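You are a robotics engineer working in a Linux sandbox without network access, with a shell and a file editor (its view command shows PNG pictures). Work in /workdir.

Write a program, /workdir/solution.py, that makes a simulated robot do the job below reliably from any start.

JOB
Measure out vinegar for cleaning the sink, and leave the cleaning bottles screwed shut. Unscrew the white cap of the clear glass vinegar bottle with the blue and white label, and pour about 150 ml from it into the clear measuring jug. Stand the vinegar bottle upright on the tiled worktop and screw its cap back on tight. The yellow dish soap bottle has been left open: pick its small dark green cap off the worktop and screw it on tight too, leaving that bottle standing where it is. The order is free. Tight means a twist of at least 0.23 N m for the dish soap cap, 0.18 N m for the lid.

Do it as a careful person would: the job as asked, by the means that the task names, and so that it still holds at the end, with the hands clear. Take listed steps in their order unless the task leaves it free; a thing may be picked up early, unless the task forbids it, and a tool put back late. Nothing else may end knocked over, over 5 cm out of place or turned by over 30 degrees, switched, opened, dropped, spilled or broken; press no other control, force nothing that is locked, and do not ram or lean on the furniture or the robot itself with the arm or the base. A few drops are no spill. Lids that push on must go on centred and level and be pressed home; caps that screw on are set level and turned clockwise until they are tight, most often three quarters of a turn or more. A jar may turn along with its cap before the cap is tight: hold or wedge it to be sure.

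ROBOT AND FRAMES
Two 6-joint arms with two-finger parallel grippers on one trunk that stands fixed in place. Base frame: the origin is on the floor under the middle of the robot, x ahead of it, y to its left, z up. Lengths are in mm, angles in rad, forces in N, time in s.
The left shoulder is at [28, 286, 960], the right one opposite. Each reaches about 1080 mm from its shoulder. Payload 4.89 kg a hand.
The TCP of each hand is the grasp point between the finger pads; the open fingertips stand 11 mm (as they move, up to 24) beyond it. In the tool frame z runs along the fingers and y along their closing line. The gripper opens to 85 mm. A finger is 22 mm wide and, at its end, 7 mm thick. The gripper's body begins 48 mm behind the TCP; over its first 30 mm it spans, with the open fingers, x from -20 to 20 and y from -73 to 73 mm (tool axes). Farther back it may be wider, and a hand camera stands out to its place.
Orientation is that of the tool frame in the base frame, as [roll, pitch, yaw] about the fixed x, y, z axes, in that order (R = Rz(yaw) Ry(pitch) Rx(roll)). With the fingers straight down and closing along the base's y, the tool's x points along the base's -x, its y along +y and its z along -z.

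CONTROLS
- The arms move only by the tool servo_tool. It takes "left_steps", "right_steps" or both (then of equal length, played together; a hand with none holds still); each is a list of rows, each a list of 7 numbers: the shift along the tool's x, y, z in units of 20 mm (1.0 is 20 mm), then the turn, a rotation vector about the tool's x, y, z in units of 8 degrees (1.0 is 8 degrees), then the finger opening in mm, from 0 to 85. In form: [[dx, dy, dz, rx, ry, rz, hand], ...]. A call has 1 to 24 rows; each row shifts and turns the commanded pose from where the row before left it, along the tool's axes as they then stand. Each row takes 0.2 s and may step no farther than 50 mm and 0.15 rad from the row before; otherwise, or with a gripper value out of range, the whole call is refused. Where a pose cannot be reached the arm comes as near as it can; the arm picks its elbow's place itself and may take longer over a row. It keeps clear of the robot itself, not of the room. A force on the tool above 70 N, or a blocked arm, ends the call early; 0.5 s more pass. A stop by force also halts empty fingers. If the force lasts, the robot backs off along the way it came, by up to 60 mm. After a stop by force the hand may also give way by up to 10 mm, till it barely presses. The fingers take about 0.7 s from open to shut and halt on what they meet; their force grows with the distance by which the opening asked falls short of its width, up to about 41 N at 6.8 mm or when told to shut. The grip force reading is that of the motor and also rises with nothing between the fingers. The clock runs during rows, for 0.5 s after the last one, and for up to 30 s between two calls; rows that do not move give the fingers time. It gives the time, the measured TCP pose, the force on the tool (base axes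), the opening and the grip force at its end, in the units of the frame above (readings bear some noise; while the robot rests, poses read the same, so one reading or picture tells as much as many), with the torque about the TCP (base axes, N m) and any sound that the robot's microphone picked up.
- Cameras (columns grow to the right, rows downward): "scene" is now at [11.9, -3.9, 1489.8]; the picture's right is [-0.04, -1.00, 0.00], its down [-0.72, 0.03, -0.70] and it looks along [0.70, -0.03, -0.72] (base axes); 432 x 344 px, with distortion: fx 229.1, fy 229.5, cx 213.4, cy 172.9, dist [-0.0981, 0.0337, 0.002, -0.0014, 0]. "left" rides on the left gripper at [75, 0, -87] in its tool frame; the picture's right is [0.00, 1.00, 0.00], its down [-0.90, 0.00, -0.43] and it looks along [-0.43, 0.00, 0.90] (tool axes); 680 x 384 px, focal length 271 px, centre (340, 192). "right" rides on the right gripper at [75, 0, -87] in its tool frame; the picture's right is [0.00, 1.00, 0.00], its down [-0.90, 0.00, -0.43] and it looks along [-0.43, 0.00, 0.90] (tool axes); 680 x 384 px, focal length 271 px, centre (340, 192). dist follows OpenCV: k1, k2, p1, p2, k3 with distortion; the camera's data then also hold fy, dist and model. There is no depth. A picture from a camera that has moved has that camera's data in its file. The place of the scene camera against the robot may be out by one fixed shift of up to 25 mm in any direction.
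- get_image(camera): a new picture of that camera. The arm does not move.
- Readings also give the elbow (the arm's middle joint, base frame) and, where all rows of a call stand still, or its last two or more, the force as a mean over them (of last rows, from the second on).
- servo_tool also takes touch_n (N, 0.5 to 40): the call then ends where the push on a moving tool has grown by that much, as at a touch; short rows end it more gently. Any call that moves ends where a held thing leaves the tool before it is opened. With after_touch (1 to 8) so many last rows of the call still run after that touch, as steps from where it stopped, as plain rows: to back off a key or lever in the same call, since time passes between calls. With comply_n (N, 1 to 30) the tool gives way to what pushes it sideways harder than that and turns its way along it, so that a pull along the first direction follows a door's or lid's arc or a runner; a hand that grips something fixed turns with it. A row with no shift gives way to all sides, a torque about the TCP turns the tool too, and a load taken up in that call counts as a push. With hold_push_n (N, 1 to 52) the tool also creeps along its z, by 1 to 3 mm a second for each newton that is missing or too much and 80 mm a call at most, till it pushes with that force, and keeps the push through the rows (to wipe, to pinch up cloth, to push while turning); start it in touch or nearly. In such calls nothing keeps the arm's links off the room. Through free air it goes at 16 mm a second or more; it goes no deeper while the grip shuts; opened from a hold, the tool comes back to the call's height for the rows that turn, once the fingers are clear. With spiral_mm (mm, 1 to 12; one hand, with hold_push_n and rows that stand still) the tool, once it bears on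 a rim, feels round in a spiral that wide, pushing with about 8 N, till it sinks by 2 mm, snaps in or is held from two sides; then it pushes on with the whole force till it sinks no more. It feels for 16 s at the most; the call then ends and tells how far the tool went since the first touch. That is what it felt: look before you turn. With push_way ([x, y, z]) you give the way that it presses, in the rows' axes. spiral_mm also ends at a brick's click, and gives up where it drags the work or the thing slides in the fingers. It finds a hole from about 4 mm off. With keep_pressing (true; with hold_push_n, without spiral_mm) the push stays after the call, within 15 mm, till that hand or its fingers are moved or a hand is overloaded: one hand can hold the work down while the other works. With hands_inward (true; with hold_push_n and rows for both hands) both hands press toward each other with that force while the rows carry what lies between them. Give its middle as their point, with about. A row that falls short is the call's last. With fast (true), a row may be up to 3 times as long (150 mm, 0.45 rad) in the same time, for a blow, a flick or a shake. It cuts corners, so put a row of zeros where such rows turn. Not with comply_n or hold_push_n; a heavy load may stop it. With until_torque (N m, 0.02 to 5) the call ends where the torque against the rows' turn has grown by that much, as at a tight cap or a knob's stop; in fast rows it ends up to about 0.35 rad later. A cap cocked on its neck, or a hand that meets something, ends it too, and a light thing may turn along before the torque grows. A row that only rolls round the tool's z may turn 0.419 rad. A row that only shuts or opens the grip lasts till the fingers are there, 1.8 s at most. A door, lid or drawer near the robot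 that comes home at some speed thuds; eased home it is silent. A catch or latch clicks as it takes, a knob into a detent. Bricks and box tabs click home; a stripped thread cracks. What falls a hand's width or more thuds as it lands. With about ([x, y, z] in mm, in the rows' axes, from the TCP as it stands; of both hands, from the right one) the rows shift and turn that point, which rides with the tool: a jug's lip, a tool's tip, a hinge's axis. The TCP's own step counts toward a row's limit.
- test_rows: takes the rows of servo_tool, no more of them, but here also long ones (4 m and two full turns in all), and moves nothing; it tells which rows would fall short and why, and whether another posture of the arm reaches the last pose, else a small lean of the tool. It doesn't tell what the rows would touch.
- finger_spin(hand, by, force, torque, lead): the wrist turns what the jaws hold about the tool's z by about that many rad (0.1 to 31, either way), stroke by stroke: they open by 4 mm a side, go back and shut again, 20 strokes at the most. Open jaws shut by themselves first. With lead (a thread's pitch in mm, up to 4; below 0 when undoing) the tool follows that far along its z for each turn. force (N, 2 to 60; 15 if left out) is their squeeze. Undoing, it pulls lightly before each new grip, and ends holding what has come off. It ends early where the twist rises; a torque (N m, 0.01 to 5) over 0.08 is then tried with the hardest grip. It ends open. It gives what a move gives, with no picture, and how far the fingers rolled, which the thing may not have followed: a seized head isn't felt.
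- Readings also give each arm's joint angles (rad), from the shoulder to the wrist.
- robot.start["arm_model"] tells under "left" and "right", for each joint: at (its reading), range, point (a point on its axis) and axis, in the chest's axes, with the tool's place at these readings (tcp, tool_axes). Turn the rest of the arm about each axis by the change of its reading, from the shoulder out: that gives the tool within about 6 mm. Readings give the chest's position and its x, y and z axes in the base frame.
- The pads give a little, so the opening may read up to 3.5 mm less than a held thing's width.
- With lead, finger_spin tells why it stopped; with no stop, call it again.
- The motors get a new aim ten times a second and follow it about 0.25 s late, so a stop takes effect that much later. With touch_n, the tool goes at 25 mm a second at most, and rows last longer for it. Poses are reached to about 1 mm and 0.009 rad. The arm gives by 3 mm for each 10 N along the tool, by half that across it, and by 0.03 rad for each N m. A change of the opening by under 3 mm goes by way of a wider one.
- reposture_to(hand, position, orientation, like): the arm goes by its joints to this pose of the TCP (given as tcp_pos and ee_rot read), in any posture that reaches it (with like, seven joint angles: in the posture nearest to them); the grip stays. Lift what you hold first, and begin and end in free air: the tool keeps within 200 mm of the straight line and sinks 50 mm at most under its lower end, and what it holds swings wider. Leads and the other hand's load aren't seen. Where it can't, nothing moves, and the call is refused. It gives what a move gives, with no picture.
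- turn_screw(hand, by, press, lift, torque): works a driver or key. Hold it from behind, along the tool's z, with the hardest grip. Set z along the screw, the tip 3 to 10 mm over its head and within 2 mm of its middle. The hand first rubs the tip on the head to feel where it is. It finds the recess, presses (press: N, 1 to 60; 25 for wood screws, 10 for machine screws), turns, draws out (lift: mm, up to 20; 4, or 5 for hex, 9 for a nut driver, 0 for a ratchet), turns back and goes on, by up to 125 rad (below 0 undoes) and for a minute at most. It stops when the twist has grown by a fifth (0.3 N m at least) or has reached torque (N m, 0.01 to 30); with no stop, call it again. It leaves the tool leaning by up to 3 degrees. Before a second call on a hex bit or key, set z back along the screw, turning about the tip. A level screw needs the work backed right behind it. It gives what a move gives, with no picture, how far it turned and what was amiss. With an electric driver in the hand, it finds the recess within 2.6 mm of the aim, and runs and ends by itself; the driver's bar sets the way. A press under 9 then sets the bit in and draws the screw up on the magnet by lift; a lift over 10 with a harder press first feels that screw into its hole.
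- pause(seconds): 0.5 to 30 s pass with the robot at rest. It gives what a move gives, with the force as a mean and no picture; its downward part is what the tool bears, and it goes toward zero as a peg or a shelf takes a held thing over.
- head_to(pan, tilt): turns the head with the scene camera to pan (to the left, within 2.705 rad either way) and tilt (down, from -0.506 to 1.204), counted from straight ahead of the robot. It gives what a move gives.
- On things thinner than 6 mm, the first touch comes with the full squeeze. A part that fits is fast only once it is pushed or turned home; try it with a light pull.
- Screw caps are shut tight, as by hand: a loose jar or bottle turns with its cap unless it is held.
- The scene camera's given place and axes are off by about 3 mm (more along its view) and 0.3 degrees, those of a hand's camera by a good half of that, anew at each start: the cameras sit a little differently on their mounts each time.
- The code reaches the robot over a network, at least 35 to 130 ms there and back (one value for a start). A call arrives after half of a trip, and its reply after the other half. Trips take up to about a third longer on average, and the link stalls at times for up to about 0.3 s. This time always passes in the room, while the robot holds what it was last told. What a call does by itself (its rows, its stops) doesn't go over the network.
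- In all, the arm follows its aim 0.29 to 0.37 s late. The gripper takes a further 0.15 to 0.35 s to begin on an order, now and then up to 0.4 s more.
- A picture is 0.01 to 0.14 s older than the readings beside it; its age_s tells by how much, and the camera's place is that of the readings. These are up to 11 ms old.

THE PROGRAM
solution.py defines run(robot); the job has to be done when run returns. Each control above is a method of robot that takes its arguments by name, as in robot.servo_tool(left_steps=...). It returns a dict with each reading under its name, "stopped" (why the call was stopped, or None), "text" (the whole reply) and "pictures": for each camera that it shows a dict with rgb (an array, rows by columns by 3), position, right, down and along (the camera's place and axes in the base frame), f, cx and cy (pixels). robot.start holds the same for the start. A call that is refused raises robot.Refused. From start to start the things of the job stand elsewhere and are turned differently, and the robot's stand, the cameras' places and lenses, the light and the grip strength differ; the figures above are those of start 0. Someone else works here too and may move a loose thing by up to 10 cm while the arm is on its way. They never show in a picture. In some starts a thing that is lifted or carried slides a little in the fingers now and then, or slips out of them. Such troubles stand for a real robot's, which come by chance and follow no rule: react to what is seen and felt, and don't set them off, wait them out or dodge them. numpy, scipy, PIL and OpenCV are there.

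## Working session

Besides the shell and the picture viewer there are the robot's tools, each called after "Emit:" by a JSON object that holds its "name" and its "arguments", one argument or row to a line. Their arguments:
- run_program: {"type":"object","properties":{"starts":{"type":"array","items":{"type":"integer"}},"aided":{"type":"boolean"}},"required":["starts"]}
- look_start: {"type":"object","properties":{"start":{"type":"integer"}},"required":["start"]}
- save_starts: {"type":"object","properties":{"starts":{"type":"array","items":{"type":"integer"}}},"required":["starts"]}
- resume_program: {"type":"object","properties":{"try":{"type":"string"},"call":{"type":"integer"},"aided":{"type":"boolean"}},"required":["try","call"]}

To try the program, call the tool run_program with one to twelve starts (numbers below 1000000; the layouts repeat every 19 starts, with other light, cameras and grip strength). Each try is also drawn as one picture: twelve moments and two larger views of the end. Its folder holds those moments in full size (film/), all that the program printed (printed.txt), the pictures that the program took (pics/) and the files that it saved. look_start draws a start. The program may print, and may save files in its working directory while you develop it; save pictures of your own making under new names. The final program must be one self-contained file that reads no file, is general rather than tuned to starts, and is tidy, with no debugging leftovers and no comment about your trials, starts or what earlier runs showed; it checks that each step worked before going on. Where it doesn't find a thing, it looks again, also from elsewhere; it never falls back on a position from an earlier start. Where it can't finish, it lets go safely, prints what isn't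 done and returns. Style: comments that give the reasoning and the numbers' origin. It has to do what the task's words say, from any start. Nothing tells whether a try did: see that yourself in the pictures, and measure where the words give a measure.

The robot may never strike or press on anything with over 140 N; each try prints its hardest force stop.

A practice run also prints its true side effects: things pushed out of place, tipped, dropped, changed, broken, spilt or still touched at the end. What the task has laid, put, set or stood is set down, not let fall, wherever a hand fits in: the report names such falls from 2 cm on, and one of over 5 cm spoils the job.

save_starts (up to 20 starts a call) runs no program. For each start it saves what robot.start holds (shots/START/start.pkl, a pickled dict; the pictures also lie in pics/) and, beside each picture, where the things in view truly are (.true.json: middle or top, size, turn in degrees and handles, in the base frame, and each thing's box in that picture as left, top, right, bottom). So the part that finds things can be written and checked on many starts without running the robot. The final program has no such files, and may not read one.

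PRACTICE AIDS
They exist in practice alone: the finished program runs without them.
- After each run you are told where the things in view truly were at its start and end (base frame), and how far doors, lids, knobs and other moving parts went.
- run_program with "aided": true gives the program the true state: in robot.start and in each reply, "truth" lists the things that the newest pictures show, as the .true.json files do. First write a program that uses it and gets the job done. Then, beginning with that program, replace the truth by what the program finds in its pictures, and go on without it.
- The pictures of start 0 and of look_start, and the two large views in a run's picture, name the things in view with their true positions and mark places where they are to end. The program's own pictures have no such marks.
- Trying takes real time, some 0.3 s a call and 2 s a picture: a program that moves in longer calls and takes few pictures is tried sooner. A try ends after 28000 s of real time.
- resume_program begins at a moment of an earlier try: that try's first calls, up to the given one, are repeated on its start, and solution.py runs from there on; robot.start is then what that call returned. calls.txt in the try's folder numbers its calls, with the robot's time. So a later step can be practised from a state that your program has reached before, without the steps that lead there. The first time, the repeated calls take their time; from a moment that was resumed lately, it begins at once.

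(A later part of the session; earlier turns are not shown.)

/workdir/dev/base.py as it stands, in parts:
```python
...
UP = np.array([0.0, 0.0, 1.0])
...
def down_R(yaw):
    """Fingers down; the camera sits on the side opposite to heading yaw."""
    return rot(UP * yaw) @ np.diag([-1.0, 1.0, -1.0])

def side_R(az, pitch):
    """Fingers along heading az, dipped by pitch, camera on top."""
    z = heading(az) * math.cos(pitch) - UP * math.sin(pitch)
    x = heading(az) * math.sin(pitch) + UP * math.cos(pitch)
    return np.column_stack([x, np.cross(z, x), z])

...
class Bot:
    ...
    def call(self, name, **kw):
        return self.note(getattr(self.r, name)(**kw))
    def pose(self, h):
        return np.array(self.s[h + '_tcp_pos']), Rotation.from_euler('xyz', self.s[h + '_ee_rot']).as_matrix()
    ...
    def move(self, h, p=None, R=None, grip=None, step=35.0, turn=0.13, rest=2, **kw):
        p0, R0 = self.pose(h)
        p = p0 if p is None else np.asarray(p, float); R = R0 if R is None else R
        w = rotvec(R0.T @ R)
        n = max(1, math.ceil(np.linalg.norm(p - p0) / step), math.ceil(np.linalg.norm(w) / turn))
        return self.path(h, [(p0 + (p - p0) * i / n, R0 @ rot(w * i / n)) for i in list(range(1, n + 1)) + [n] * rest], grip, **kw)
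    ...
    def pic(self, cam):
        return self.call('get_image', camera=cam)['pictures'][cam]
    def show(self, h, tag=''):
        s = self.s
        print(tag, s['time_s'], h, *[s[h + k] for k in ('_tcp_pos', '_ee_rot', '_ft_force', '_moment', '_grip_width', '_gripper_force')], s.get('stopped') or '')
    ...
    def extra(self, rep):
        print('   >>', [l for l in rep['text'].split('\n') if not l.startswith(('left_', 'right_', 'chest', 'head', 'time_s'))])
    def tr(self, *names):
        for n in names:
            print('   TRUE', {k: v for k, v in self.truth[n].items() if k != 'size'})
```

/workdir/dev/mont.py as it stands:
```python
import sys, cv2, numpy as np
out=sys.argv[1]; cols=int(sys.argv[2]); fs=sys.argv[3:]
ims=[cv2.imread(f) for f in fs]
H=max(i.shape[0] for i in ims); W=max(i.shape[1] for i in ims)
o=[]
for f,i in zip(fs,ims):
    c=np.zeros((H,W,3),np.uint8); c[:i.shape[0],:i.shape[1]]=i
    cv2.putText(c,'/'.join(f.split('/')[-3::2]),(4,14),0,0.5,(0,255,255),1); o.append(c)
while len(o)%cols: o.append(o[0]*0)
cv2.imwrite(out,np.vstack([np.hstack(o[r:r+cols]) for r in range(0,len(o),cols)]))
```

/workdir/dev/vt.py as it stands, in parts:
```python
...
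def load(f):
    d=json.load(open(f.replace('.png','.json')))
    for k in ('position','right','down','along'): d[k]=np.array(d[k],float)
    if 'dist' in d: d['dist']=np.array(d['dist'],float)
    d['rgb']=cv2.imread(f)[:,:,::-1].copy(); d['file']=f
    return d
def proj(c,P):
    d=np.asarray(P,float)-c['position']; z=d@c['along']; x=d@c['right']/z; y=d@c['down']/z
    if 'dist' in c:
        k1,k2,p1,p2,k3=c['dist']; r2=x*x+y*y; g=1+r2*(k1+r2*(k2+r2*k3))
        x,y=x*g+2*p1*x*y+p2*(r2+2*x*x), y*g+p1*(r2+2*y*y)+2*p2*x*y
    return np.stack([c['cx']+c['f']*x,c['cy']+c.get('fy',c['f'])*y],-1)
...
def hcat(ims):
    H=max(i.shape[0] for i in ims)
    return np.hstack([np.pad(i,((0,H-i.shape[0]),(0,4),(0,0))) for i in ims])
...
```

View /workdir/pics/m.png

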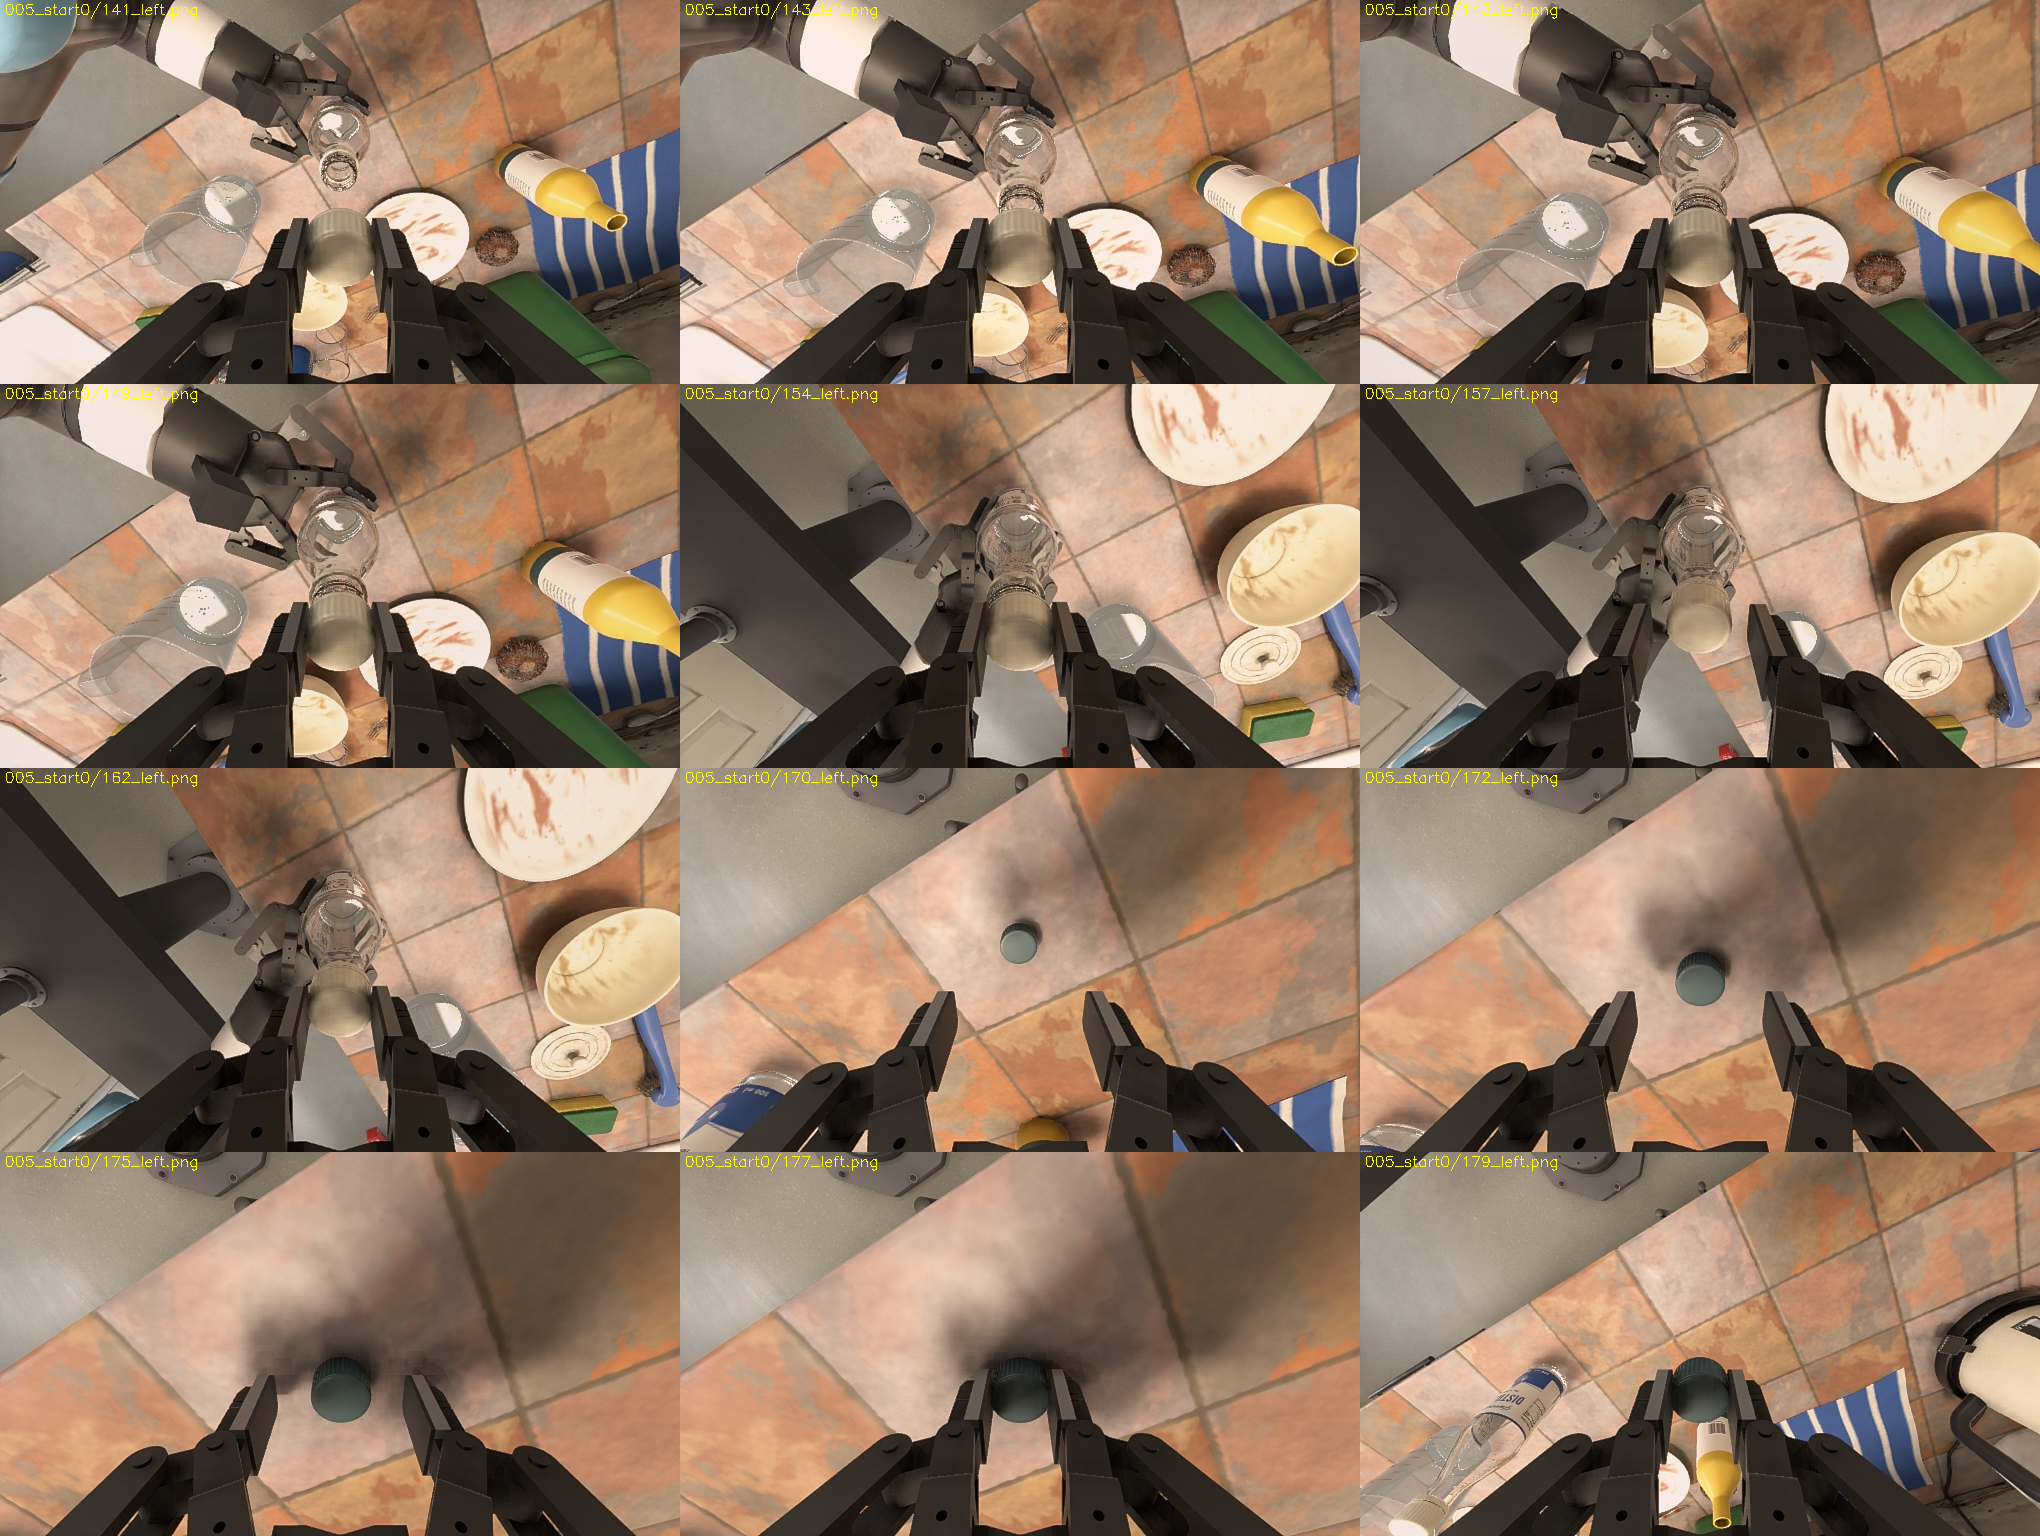

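```bash
cd /workdir/dev && tail -1 ../runs/005_start0/calls.txt && sed -i "s/('left_', 'right_', 'chest'/('left_', 'right_', 'left joints', 'right joints', 'chest'/" base.py && cat > e5.py <<'EOF'

def run(robot):
    b = Bot(robot)
    R = side_R(0.35, 0.15)
    v = np.array([751, 108, 985.])
    b.move('left', [530, 350, 1250])
    b.move('right', v - 100 * R[:, 2] + 220 * UP, R); b.move('right', v - 100 * R[:, 2], R); b.pic('right'); b.move('right', v, R, step=15)
    b.move('right', grip=0, rest=0); b.show('right'); b.pic('right'); b.tr('dish soap bottle')
    c = np.array(b.truth['dish soap bottle']['centre']); c[2] = 1089
    b.move('left', c + 90 * UP, down_R(-0.5)); b.pic('left'); b.tr('dish soap cap'); b.show('left')
    b.move('left', c + 32 * UP + [3, 2, 0], step=10); b.pic('left'); b.show('left'); b.tr('dish soap cap'); b.pic('scene')
    b.extra(b.move('left', c + 5 * UP + [3, 2, 0], step=2, touch_n=4)); b.show('left'); b.pic('left'); b.tr('dish soap cap')
    b.extra(b.call('servo_tool', left_steps=[[0] * 7] * 3, hold_push_n=8, spiral_mm=6)); b.show('left'); b.show('right'); b.pic('left'); b.tr('dish soap cap', 'dish soap bottle')
    for i in range(6):
        rep = b.call('servo_tool', left_steps=[[0, 0, 0, 0, 0, 1, 0]] * 3, hold_push_n=5, until_torque=0.2); b.extra(rep); b.show('left')
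        if rep['stopped']: break
    b.pic('left'); b.tr('dish soap cap')
    b.extra(b.call('finger_spin', hand='left', by=15, force=30, lead=3, torque=0.33)); b.show('left'); b.show('right')
    b.pic('left'); b.pic('right'); b.tr('dish soap bottle', 'dish soap cap')
    b.move('left', grip=0, rest=0)
    for i in range(14):
        rep = b.call('servo_tool', left_steps=[[0, 0, 0, 0, 0, 0.1, 0]]); b.extra(rep); b.show('left')
    b.pic('left'); b.tr('dish soap bottle', 'dish soap cap')
EOF
cat base.py e5.py > ../solution.py
```

```text
144 474.6 s get_image
```

Emit:
{"name": "resume_program", "arguments": {
  "try": "005_start0",
  "call": 144,
  "aided": true
}}

```text
start 0: the program ran to its end; ended at 603 s after 42 calls; force stops 0; side effects: dish soap/cap is still touched; picture: runs/006_start0/film.png
truly, at the start (base frame, mm): vinegar bottle middle [594.0, -32.0, 1019.0], turned -110.0 degrees; measuring jug middle [591.0, -341.0, 975.0], turned -105.0 degrees; tiled worktop top [820.0, -30.0, 903.0], turned -90.0 degrees; dish soap bottle middle [751.0, 108.0, 996.0], turned 129.0 degrees; lid middle [594.0, -32.0, 1130.0], turned -110.0 degrees; dish soap cap middle [530.0, 200.0, 911.0], turned -90.0 degrees
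truly, at the end (base frame, mm): vinegar bottle middle [558.0, -100.0, 1019.0], turned -109.0 degrees; measuring jug middle [591.0, -341.0, 975.0], turned -105.0 degrees; tiled worktop top [820.0, -30.0, 903.0], turned -90.0 degrees; dish soap bottle middle [752.0, 103.0, 996.0], turned 126.0 degrees; dish soap cap middle [752.0, 103.0, 1085.0], turned -25.0 degrees; lid middle [558.0, -100.0, 1130.0], turned 10.0 degrees; worn rusty scourer middle [895.0, 40.0, 920.0], turned -50.0 degrees; side plate middle [810.0, -90.0, 913.0], turned -90.0 degrees; food waste caddy lid middle [1064.0, 10.0, 1098.0], turned to -0.0 degrees (shut 0.0, open 108.0); dish cloth middle [969.0, 259.0, 904.0], its own corners [[811.0, 415.0, 904.0], [814.0, 112.0, 905.0], [1118.0, 109.0, 904.0], [1115.0, 412.0, 906.0]], 100% lying open; food waste caddy middle [1065.0, 10.0, 997.0], turned -90.0 degrees; fork middle [945.0, -150.0, 914.0], turned -88.0 degrees; kettle switch middle [772.0, 462.0, 941.0], turned to 0.0 degrees (shut 0.0, open 14.0); cereal bowl middle [800.0, -300.0, 937.0], turned -90.0 degrees; kettle middle [855.0, 517.0, 1017.0], turned -70.0 degrees
truly, parts that move: kettle switch turns from 0 (shut) to 14 (open) degrees: 0 at the start, 0 to 0 on the way, 0 at the end; kettle lid turns from 0 (shut) to 82 (open) degrees: -0 at the start, -0 to -0 on the way, -0 at the end; food waste caddy lid turns from 0 (shut) to 108 (open) degrees: -0 at the start, -0 to -0 on the way, -0 at the end; food waste caddy handle turns from -94 (shut) to 94 (open) degrees: -94 at the start, -94 to -94 on the way, -94 at the end
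.808] [-0.4, 0.0, -0.8] [0.0, 0.0, 0.03] 26.7 41.2 
   >> ['hardest press of base, trunk or arm so far: 62 N', 'stops so far: 2']
 589.2 left [752.2, 103.6, 1102.8] [3.133, 0.005, 0.8] [0.1, 0.3, 0.7] [-0.02, -0.02, 0.05] 26.7 40.3 
   >> ['hardest press of base, trunk or arm so far: 62 N', 'stops so far: 2']
 590.1 left [753.0, 104.0, 1102.8] [3.133, 0.004, 0.78] [-0.1, -0.6, -1.7] [-0.1, 0.0, 0.0] 26.7 40.3 
   >> ['hardest press of base, trunk or arm so far: 62 N', 'stops so far: 2']
 591.9 left [753.1, 104.0, 1102.9] [3.133, 0.004, 0.764] [0.0, -0.8, -0.1] [0.0, -0.04, 0.01] 26.7 41.2 
   >> ['hardest press of base, trunk or arm so far: 62 N', 'stops so far: 2']
 592.9 left [753.1, 104.1, 1103.9] [3.133, 0.004, 0.756] [0.1, 0.0, 0.5] [-0.01, -0.01, 0.02] 26.7 41.0 
   >> ['hardest press of base, trunk or arm so far: 62 N', 'stops so far: 2']
 593.9 left [754.2, 103.0, 1102.8] [3.134, 0.004, 0.738] [1.2, -0.1, 0.4] [0.05, 0.01, 0.01] 26.7 40.1 
   >> ['hardest press of base, trunk or arm so far: 62 N', 'stops so far: 2']
 595.8 left [753.3, 104.0, 1102.9] [3.133, 0.003, 0.73] [0.8, -0.4, -0.2] [-0.05, -0.04, 0.03] 26.7 40.9 
   >> ['hardest press of base, trunk or arm so far: 62 N', 'stops so far: 2']
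 596.8 left [753.4, 104.0, 1102.9] [3.133, 0.003, 0.711] [0.6, 0.5, 0.3] [-0.04, -0.01, 0.03] 26.7 40.7 
   >> ['hardest press of base, trunk or arm so far: 62 N', 'stops so far: 2']
 597.7 left [753.4, 104.0, 1102.9] [3.133, 0.004, 0.696] [-0.7, 0.4, 0.0] [-0.04, -0.02, 0.03] 26.7 40.4 
   >> ['hardest press of base, trunk or arm so far: 62 N', 'stops so far: 2']
 598.7 left [752.7, 104.1, 1103.0] [3.131, 0.002, 0.688] [0.0, 0.7, -1.1] [-0.02, -0.01, -0.01] 26.7 40.7 
   >> ['hardest press of base, trunk or arm so far: 62 N', 'stops so far: 2']
 600.5 left [752.7, 104.0, 1104.0] [3.131, 0.001, 0.666] [-0.2, 0.2, -0.6] [0.02, -0.02, 0.0] 26.7 40.3 
   >> ['hardest press of base, trunk or arm so far: 62 N', 'stops so far: 2']
 601.5 left [752.8, 104.0, 1104.0] [3.131, 0.002, 0.658] [1.7, -0.5, -0.1] [0.0, -0.05, 0.02] 26.7 40.5 
   >> ['hardest press of base, trunk or arm so far: 62 N', 'stops so far: 2']
 602.4 left [752.4, 103.0, 1102.9] [3.131, 0.001, 0.639] [1.0, -0.2, -0.2] [0.02, -0.01, -0.03] 26.7 41.0 
   TRUE {'name': 'dish soap bottle', 'centre': [752.0, 103.0, 996.0], 'yaw': 126.0, 'tilt': 0, 'foot_top_z': [903.0, 1089.0]}
   TRUE {'name': 'dish soap cap', 'centre': [752.0, 103.0, 1085.0], 'yaw': -25.0, 'tilt': 0, 'foot_top_z': [1077.0, 1093.0]}
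```

```bash
cd /workdir; cat runs/006_start0/printed.txt | grep -v '>> \[\]' | cut -c1-260 | head -36; python3 dev/mont.py pics/m.png 3 $(ls runs/006_start0/pics/*.png | tail -n 9| head -6)
```

```text
STOP right stopped in row 7 (right hand): the arm was blocked (forearm on something outside); the commanded pose is now the measured one
STOP right stopped in row 5 (right hand): the arm was blocked (forearm on something outside); the commanded pose is now the measured one
 487.0 right [675.8, 82.7, 1086.2] [-3.011, -1.473, 0.222] [0.9, 0.0, 0.2] [0.03, 0.0, 0.01] 0.1 33.0 
   TRUE {'name': 'dish soap bottle', 'centre': [751.0, 108.0, 996.0], 'yaw': 129.0, 'tilt': 0, 'foot_top_z': [903.0, 1089.0]}
   TRUE {'name': 'dish soap cap', 'centre': [752.0, 109.0, 1161.0], 'yaw': -90.0, 'tilt': 0, 'foot_top_z': [1153.0, 1169.0]}
 490.4 left [752.7, 108.9, 1179.9] [-3.137, -0.002, 2.641] [-0.2, -0.3, -0.4] [0.02, -0.01, -0.06] 27.1 40.8 
 492.9 left [750.9, 109.4, 1119.3] [-3.14, 0.002, 2.641] [0.4, 0.6, 0.5] [0.02, 0.0, -0.03] 27.1 40.8 
   TRUE {'name': 'dish soap cap', 'centre': [750.0, 110.0, 1101.0], 'yaw': -90.0, 'tilt': 0, 'foot_top_z': [1093.0, 1109.0]}
STOP left stopped in row 6 (left hand): the force on the tool changed by as much as was asked; the commanded pose now lies on the row's line, as far along as the tool got
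   >> ['hardest press of base, trunk or arm so far: 62 N', 'stops so far: 2', "stopped in row 6 (left hand): the force on the tool changed by as much as was asked; the commanded pose now lies on the row's line, as far along as the tool got"]
 495.1 left [753.2, 109.5, 1115.5] [-3.14, 0.002, 2.641] [0.2, 0.0, 0.2] [-0.03, 0.0, 0.02] 27.1 40.6 stopped in row 6 (left hand): the force on the tool changed by as much as was asked; the commanded pose now lies on the row's line, as far along as the tool g
   TRUE {'name': 'dish soap cap', 'centre': [752.0, 110.0, 1097.0], 'yaw': -90.0, 'tilt': 0, 'foot_top_z': [1089.0, 1105.0]}
   >> ['the left tool went since the first touch: [-0.9, -5.7, 0.5]', 'hardest press of base, trunk or arm so far: 62 N', 'stops so far: 2']
 512.6 left [752.4, 104.0, 1115.8] [-3.14, 0.004, 2.641] [-0.1, 0.8, 7.7] [-0.02, 0.1, -0.01] 27.1 40.3 
 512.6 right [675.6, 82.7, 1086.3] [-3.011, -1.475, 0.222] [0.4, 0.4, 0.2] [-0.01, 0.01, 0.01] 0.1 33.3 
   TRUE {'name': 'dish soap cap', 'centre': [751.0, 105.0, 1097.0], 'yaw': -90.0, 'tilt': 0, 'foot_top_z': [1089.0, 1105.0]}
   TRUE {'name': 'dish soap bottle', 'centre': [751.0, 105.0, 997.0], 'yaw': 129.0, 'tilt': 2, 'foot_top_z': [902.0, 1091.0]}
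   >> ['hardest press of base, trunk or arm so far: 62 N', 'stops so far: 2']
 514.2 left [751.7, 103.7, 1113.2] [3.138, -0.002, 2.22] [0.3, 1.0, 0.0] [0.03, -0.02, -0.06] 27.1 40.6 
   >> ['hardest press of base, trunk or arm so far: 62 N', 'stops so far: 2']
 515.5 left [752.1, 103.6, 1105.8] [3.14, -0.003, 1.804] [0.1, 0.6, -1.0] [0.01, 0.02, 0.0] 27.1 41.1 
   >> ['hardest press of base, trunk or arm so far: 62 N', 'stops so far: 2']
 516.9 left [751.8, 103.7, 1105.5] [3.142, 0.004, 1.386] [-0.9, -0.4, 7.0] [0.06, 0.14, 0.04] 27.1 41.1 
   >> ['hardest press of base, trunk or arm so far: 62 N', 'stops so far: 2']
 518.2 left [752.2, 103.4, 1105.2] [-3.138, 0.002, 0.964] [-0.2, -0.7, 2.6] [0.07, 0.08, 0.03] 27.1 41.1 
   >> ['hardest press of base, trunk or arm so far: 62 N', 'stops so far: 2']
 519.6 left [751.9, 103.6, 1104.9] [-3.137, 0.0, 0.546] [-0.6, 0.1, 3.5] [0.08, 0.04, 0.03] 27.1 41.1 
   >> ['hardest press of base, trunk or arm so far: 62 N', 'stops so far: 2']
 521.0 left [751.9, 103.9, 1104.7] [-3.136, 0.0, 0.124] [-0.5, -0.2, 5.0] [0.02, 0.05, 0.04] 27.1 40.8 
   TRUE {'name': 'dish soap cap', 'centre': [753.0, 104.0, 1086.0], 'yaw': 126.0, 'tilt': 0, 'foot_top_z': [1078.0, 1094.0]}
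   >> ['hardest press of base, trunk or arm so far: 62 N', 'stops so far: 2', 'fingers rolled: 14.992', 'strokes: 6']
 584.4 left [752.2, 103.6, 1102.7] [3.133, 0.005, 0.836] [0.4, -0.1, -0.7] [-0.02, 0.0, 0.03] 40.7 0.0 
 584.4 right [675.8, 82.7, 1086.2] [-3.011, -1.473, 0.222] [-0.6, -0.4, 0.2] [-0.03, -0.02, -0.02] 0.1 33.2 
   TRUE {'name': 'dish soap bottle', 'centre': [752.0, 103.0, 996.0], 'yaw': 137.0, 'tilt': 0, 'foot_top_z': [903.0, 1089.0]}
   TRUE {'name': 'dish soap cap', 'centre': [752.0, 103.0, 1084.0], 'yaw': -13.0, 'tilt': 0, 'foot_top_z': [1076.0, 1092.0]}
   >> ['hardest press of base, trunk or arm so far: 62 N', 'stops so far: 2']
```

View /workdir/pics/m.png

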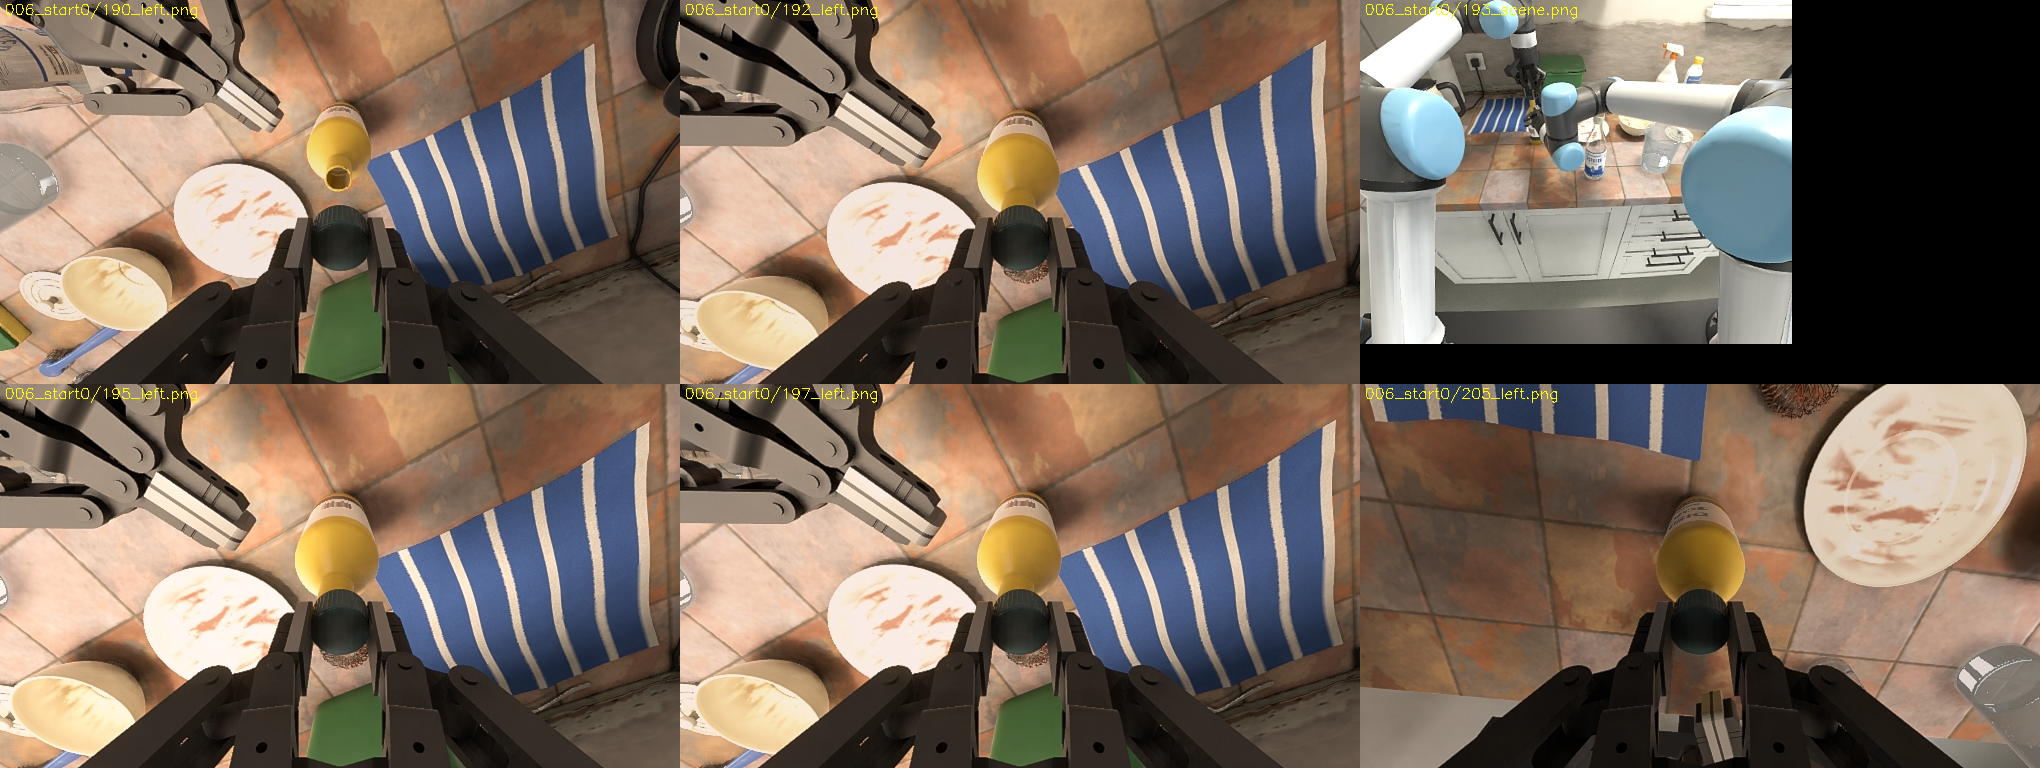

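```bash
cd /workdir/dev
cat > p1.py <<'EOF'
import math
from dataclasses import dataclass

import cv2
import numpy as np
from scipy.spatial.transform import Rotation

UP = np.array([0.0, 0.0, 1.0])
TOP = 903.0                      # height of the worktop; the things' heights count from it
CAP_HAND, BOTTLE_HAND = "left", "right"


class Trouble(Exception):
    """A step did not work out."""


# ---------------------------------------------------------------------------- geometry

def rot(vector):
    return Rotation.from_rotvec(vector).as_matrix()


def rotvec(matrix):
    return Rotation.from_matrix(matrix).as_rotvec()


def heading(angle):
    return np.array([math.cos(angle), math.sin(angle), 0.0])


def above(place, height):
    """The point so high over a place on the worktop."""
    return np.array([place[0], place[1], TOP + height])


def apart(a, b):
    return math.hypot(a[0] - b[0], a[1] - b[1])


def side_axes(azimuth, dip):
    """Tool axes with the fingers along an azimuth, dipped below level, and the camera on top."""
    z = heading(azimuth) * math.cos(dip) - UP * math.sin(dip)
    x = heading(azimuth) * math.sin(dip) + UP * math.cos(dip)
    return np.column_stack([x, np.cross(z, x), z])


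def down_axes(yaw, lean=0.0):
    """Tool axes with the fingers down, the camera facing along yaw, leaning that way by lean."""
    return rot(UP * yaw) @ rot([0.0, -lean, 0.0]) @ np.diag([-1.0, 1.0, -1.0])


def between(a, b, step, turn):
    """Poses (point, axes) from a, left out, to b, at most step mm and turn rad apart."""
    shift, swing = b[0] - a[0], rotvec(a[1].T @ b[1])
    n = max(1, math.ceil(np.linalg.norm(shift) / step), math.ceil(np.linalg.norm(swing) / turn))
    return [(a[0] + shift * i / n, a[1] @ rot(swing * i / n)) for i in range(1, n + 1)]


def shifted(pose, shift):
    return pose[0] + shift, pose[1]


# ---------------------------------------------------------------------------- the arms

# Link lengths as robot.start["arm_model"] gives them.
UPPER_ARM, FOREARM, WRIST_ASIDE, WRIST_LINK, WRIST_TO_TCP = 425.0, 392.0, 134.0, 100.0, 242.0
ARM_BASE = {"left": np.array([60.0, 420.0, 960.0]), "right": np.array([60.0, -420.0, 960.0])}


def solve_arm(hand, pose):
    """Joint angles and (elbow, wrist, inward axis) for a pose, or None if it is out of reach.

    The elbow is always up. The bottle hand works with its wrist flipped, so that the forearm
    lies above a level gripper and not below it, where the worktop is.
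    """
    point, axes = pose
    side = 1.0 if hand == "right" else -1.0
    flip = -1.0 if hand == BOTTLE_HAND else 1.0
    along = axes[:, 2]
    centre = point - WRIST_TO_TCP * along - ARM_BASE[hand]
    radius = math.hypot(centre[0], centre[1])
    if radius < WRIST_ASIDE + 40.0:
        return None
    swing = math.atan2(centre[1], centre[0]) - side * math.asin(WRIST_ASIDE / radius)
    out, inward = heading(swing), side * heading(swing + math.pi / 2)
    nod = math.atan2(-flip * along @ out, -flip * along[2])
    link = out * math.cos(nod) - UP * math.sin(nod)
    wrist = centre - WRIST_LINK * link
    far, high = wrist @ out, wrist[2]
    cos_elbow = (far ** 2 + high ** 2 - UPPER_ARM ** 2 - FOREARM ** 2) / (2 * UPPER_ARM * FOREARM)
    if not math.cos(2.75) < cos_elbow < math.cos(0.2):
        return None
    bend = math.acos(cos_elbow)
    lift = math.atan2(far, high) - math.atan2(FOREARM * math.sin(bend), UPPER_ARM + FOREARM * cos_elbow)
    pitch = (lift + bend - nod + 1.3) % (2 * math.pi) - 1.3
    yaw = math.acos(min(1.0, max(-1.0, along @ inward)))
    roll = side * math.atan2(link @ axes[:, 1], -link @ axes[:, 0])
    # The joints' ranges less a margin; the wrist's yaw also keeps off its singular zero and
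    # keeps the camera off the forearm.
    if not (-1.5 < lift < 1.8 and -1.08 < pitch < 4.6 and 0.3 < yaw < 2.45 and abs(roll) < 2.98):
        return None
    elbow = UPPER_ARM * (out * math.sin(lift) + UP * math.cos(lift))
    joints = [side * swing, lift, 0.0, bend, pitch, flip * yaw, roll]
    return joints, (ARM_BASE[hand] + elbow, ARM_BASE[hand] + wrist, inward)


def chain(a, b, radius, n):
    """n balls (x, y, z, radius) from a to b."""
    balls = np.full((n, 4), float(radius))
    balls[:, :3] = a + np.arange(n)[:, None] / max(1, n - 1) * (b - a)
    return balls


def gripper_balls(opening):
    """Balls round the gripper and its camera, in the tool's frame."""
    finger, knuckle = opening / 2 + 4.0, 35.0 + opening / 5
    return np.vstack([
        chain(np.array([0, 0, -262.0]), np.array([0, 0, -105.0]), 44, 6),
        chain(np.array([0, -knuckle, -62]), np.array([0, knuckle, -62]), 24, 5),
        [[0, s * (finger + aside), z, 12] for s in (-1, 1) for aside, z in ((0, 6), (2, -12), (9, -32))],
        [[80, 0, -103, 33]]])


def placed(balls, pose):
    return np.column_stack([pose[0] + balls[:, :3] @ pose[1].T, balls[:, 3]])


def arm_balls(hand, pose, opening):
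    """Balls round a whole arm, or None where the pose is out of reach. Radii are from pictures."""
    solved = solve_arm(hand, pose)
    if solved is None:
        return None
    elbow, wrist, inward = solved[1]
    centre = pose[0] - WRIST_TO_TCP * pose[1][:, 2]
    return np.vstack([
        chain(ARM_BASE[hand] + 138 * inward, elbow + 138 * inward, 60, 8),
        chain(elbow + 155 * inward, elbow, 66, 4),
        chain(elbow + 7 * inward, wrist - 127 * inward, 48, 12),
        chain(wrist - 145 * inward, wrist, 46, 5),
        chain(wrist + 0.2 * (wrist - centre), centre, 46, 4),
        placed(gripper_balls(opening), pose)])


def rolled_down(point, roll):
    """The cap hand's pose, fingers down at a point, with its last joint at roll."""
    reach = point - ARM_BASE[CAP_HAND]
    radius = max(WRIST_ASIDE, math.hypot(reach[0], reach[1]))
    return point, down_axes(math.atan2(reach[1], reach[0]) + math.asin(WRIST_ASIDE / radius) + roll)


def gap_to_posts(balls, posts):
    """The least distance from balls to upright cylinders (x, y, radius, z of the top)."""
    if len(posts) == 0:
        return math.inf
    posts = np.asarray(posts, float)
    aside = np.linalg.norm(balls[:, None, :2] - posts[:, :2], axis=2) - posts[:, 2]
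    over = balls[:, 2:3] - posts[:, 3]
    outside = np.hypot(np.maximum(aside, 0), np.maximum(over, 0))
    return (outside + np.minimum(np.maximum(aside, over), 0) - balls[:, 3:]).min()


def gap_between(a, b):
    return (np.linalg.norm(a[:, None, :3] - b[:, :3], axis=2) - a[:, 3:] - b[:, 3]).min()
EOF
cat > lay.py <<'EOF'
import json, numpy as np, math
def layout(i):
    T={}
    for c in ['scene','left','right']:
        for t in json.load(open(f'/workdir/shots/{i%19}/pics/000_{c}.true.json'))['things']: T[t['name']]=t
    w=np.array(T['tiled worktop']['top'][:2]); a=math.radians(T['measuring jug']['yaw'])
    return dict(edge=w[0]-365, wy=w[1], vinegar=np.array(T['vinegar bottle']['centre'][:2]), soap=np.array(T['dish soap bottle']['centre'][:2]),
       jug=np.array(T['measuring jug']['centre'][:2])-15*np.array([math.cos(a),math.sin(a)]), handle=a, green=w+[-290,230])
EOF
python3 -c "
from vt import *
from lay import *
ims=[]
for i in (14,10,18):
    c=load(f'../shots/{i}/pics/000_scene.png'); L=layout(i); e=L['edge']; wy=L['wy']
    P=[[e,wy+y,903] for y in range(-690,691,30)]+[[e+730,wy+y,903] for y in range(-690,691,30)]+[[e+400,wy+y,1400] for y in range(-300,691,30)]+[[e+x,wy+690,903] for x in range(0,730,30)]
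    im=cv2.resize(c['rgb'][:250,:320,::-1],None,fx=2,fy=2,interpolation=cv2.INTER_CUBIC)
    for p in proj(c,np.array(P)): cv2.circle(im,tuple((p*2).astype(int)),1,(0,0,255),-1)
    ims.append(im)
cv2.imwrite('../pics/m.png',hcat(ims))
"
```

```text
(no output)
```

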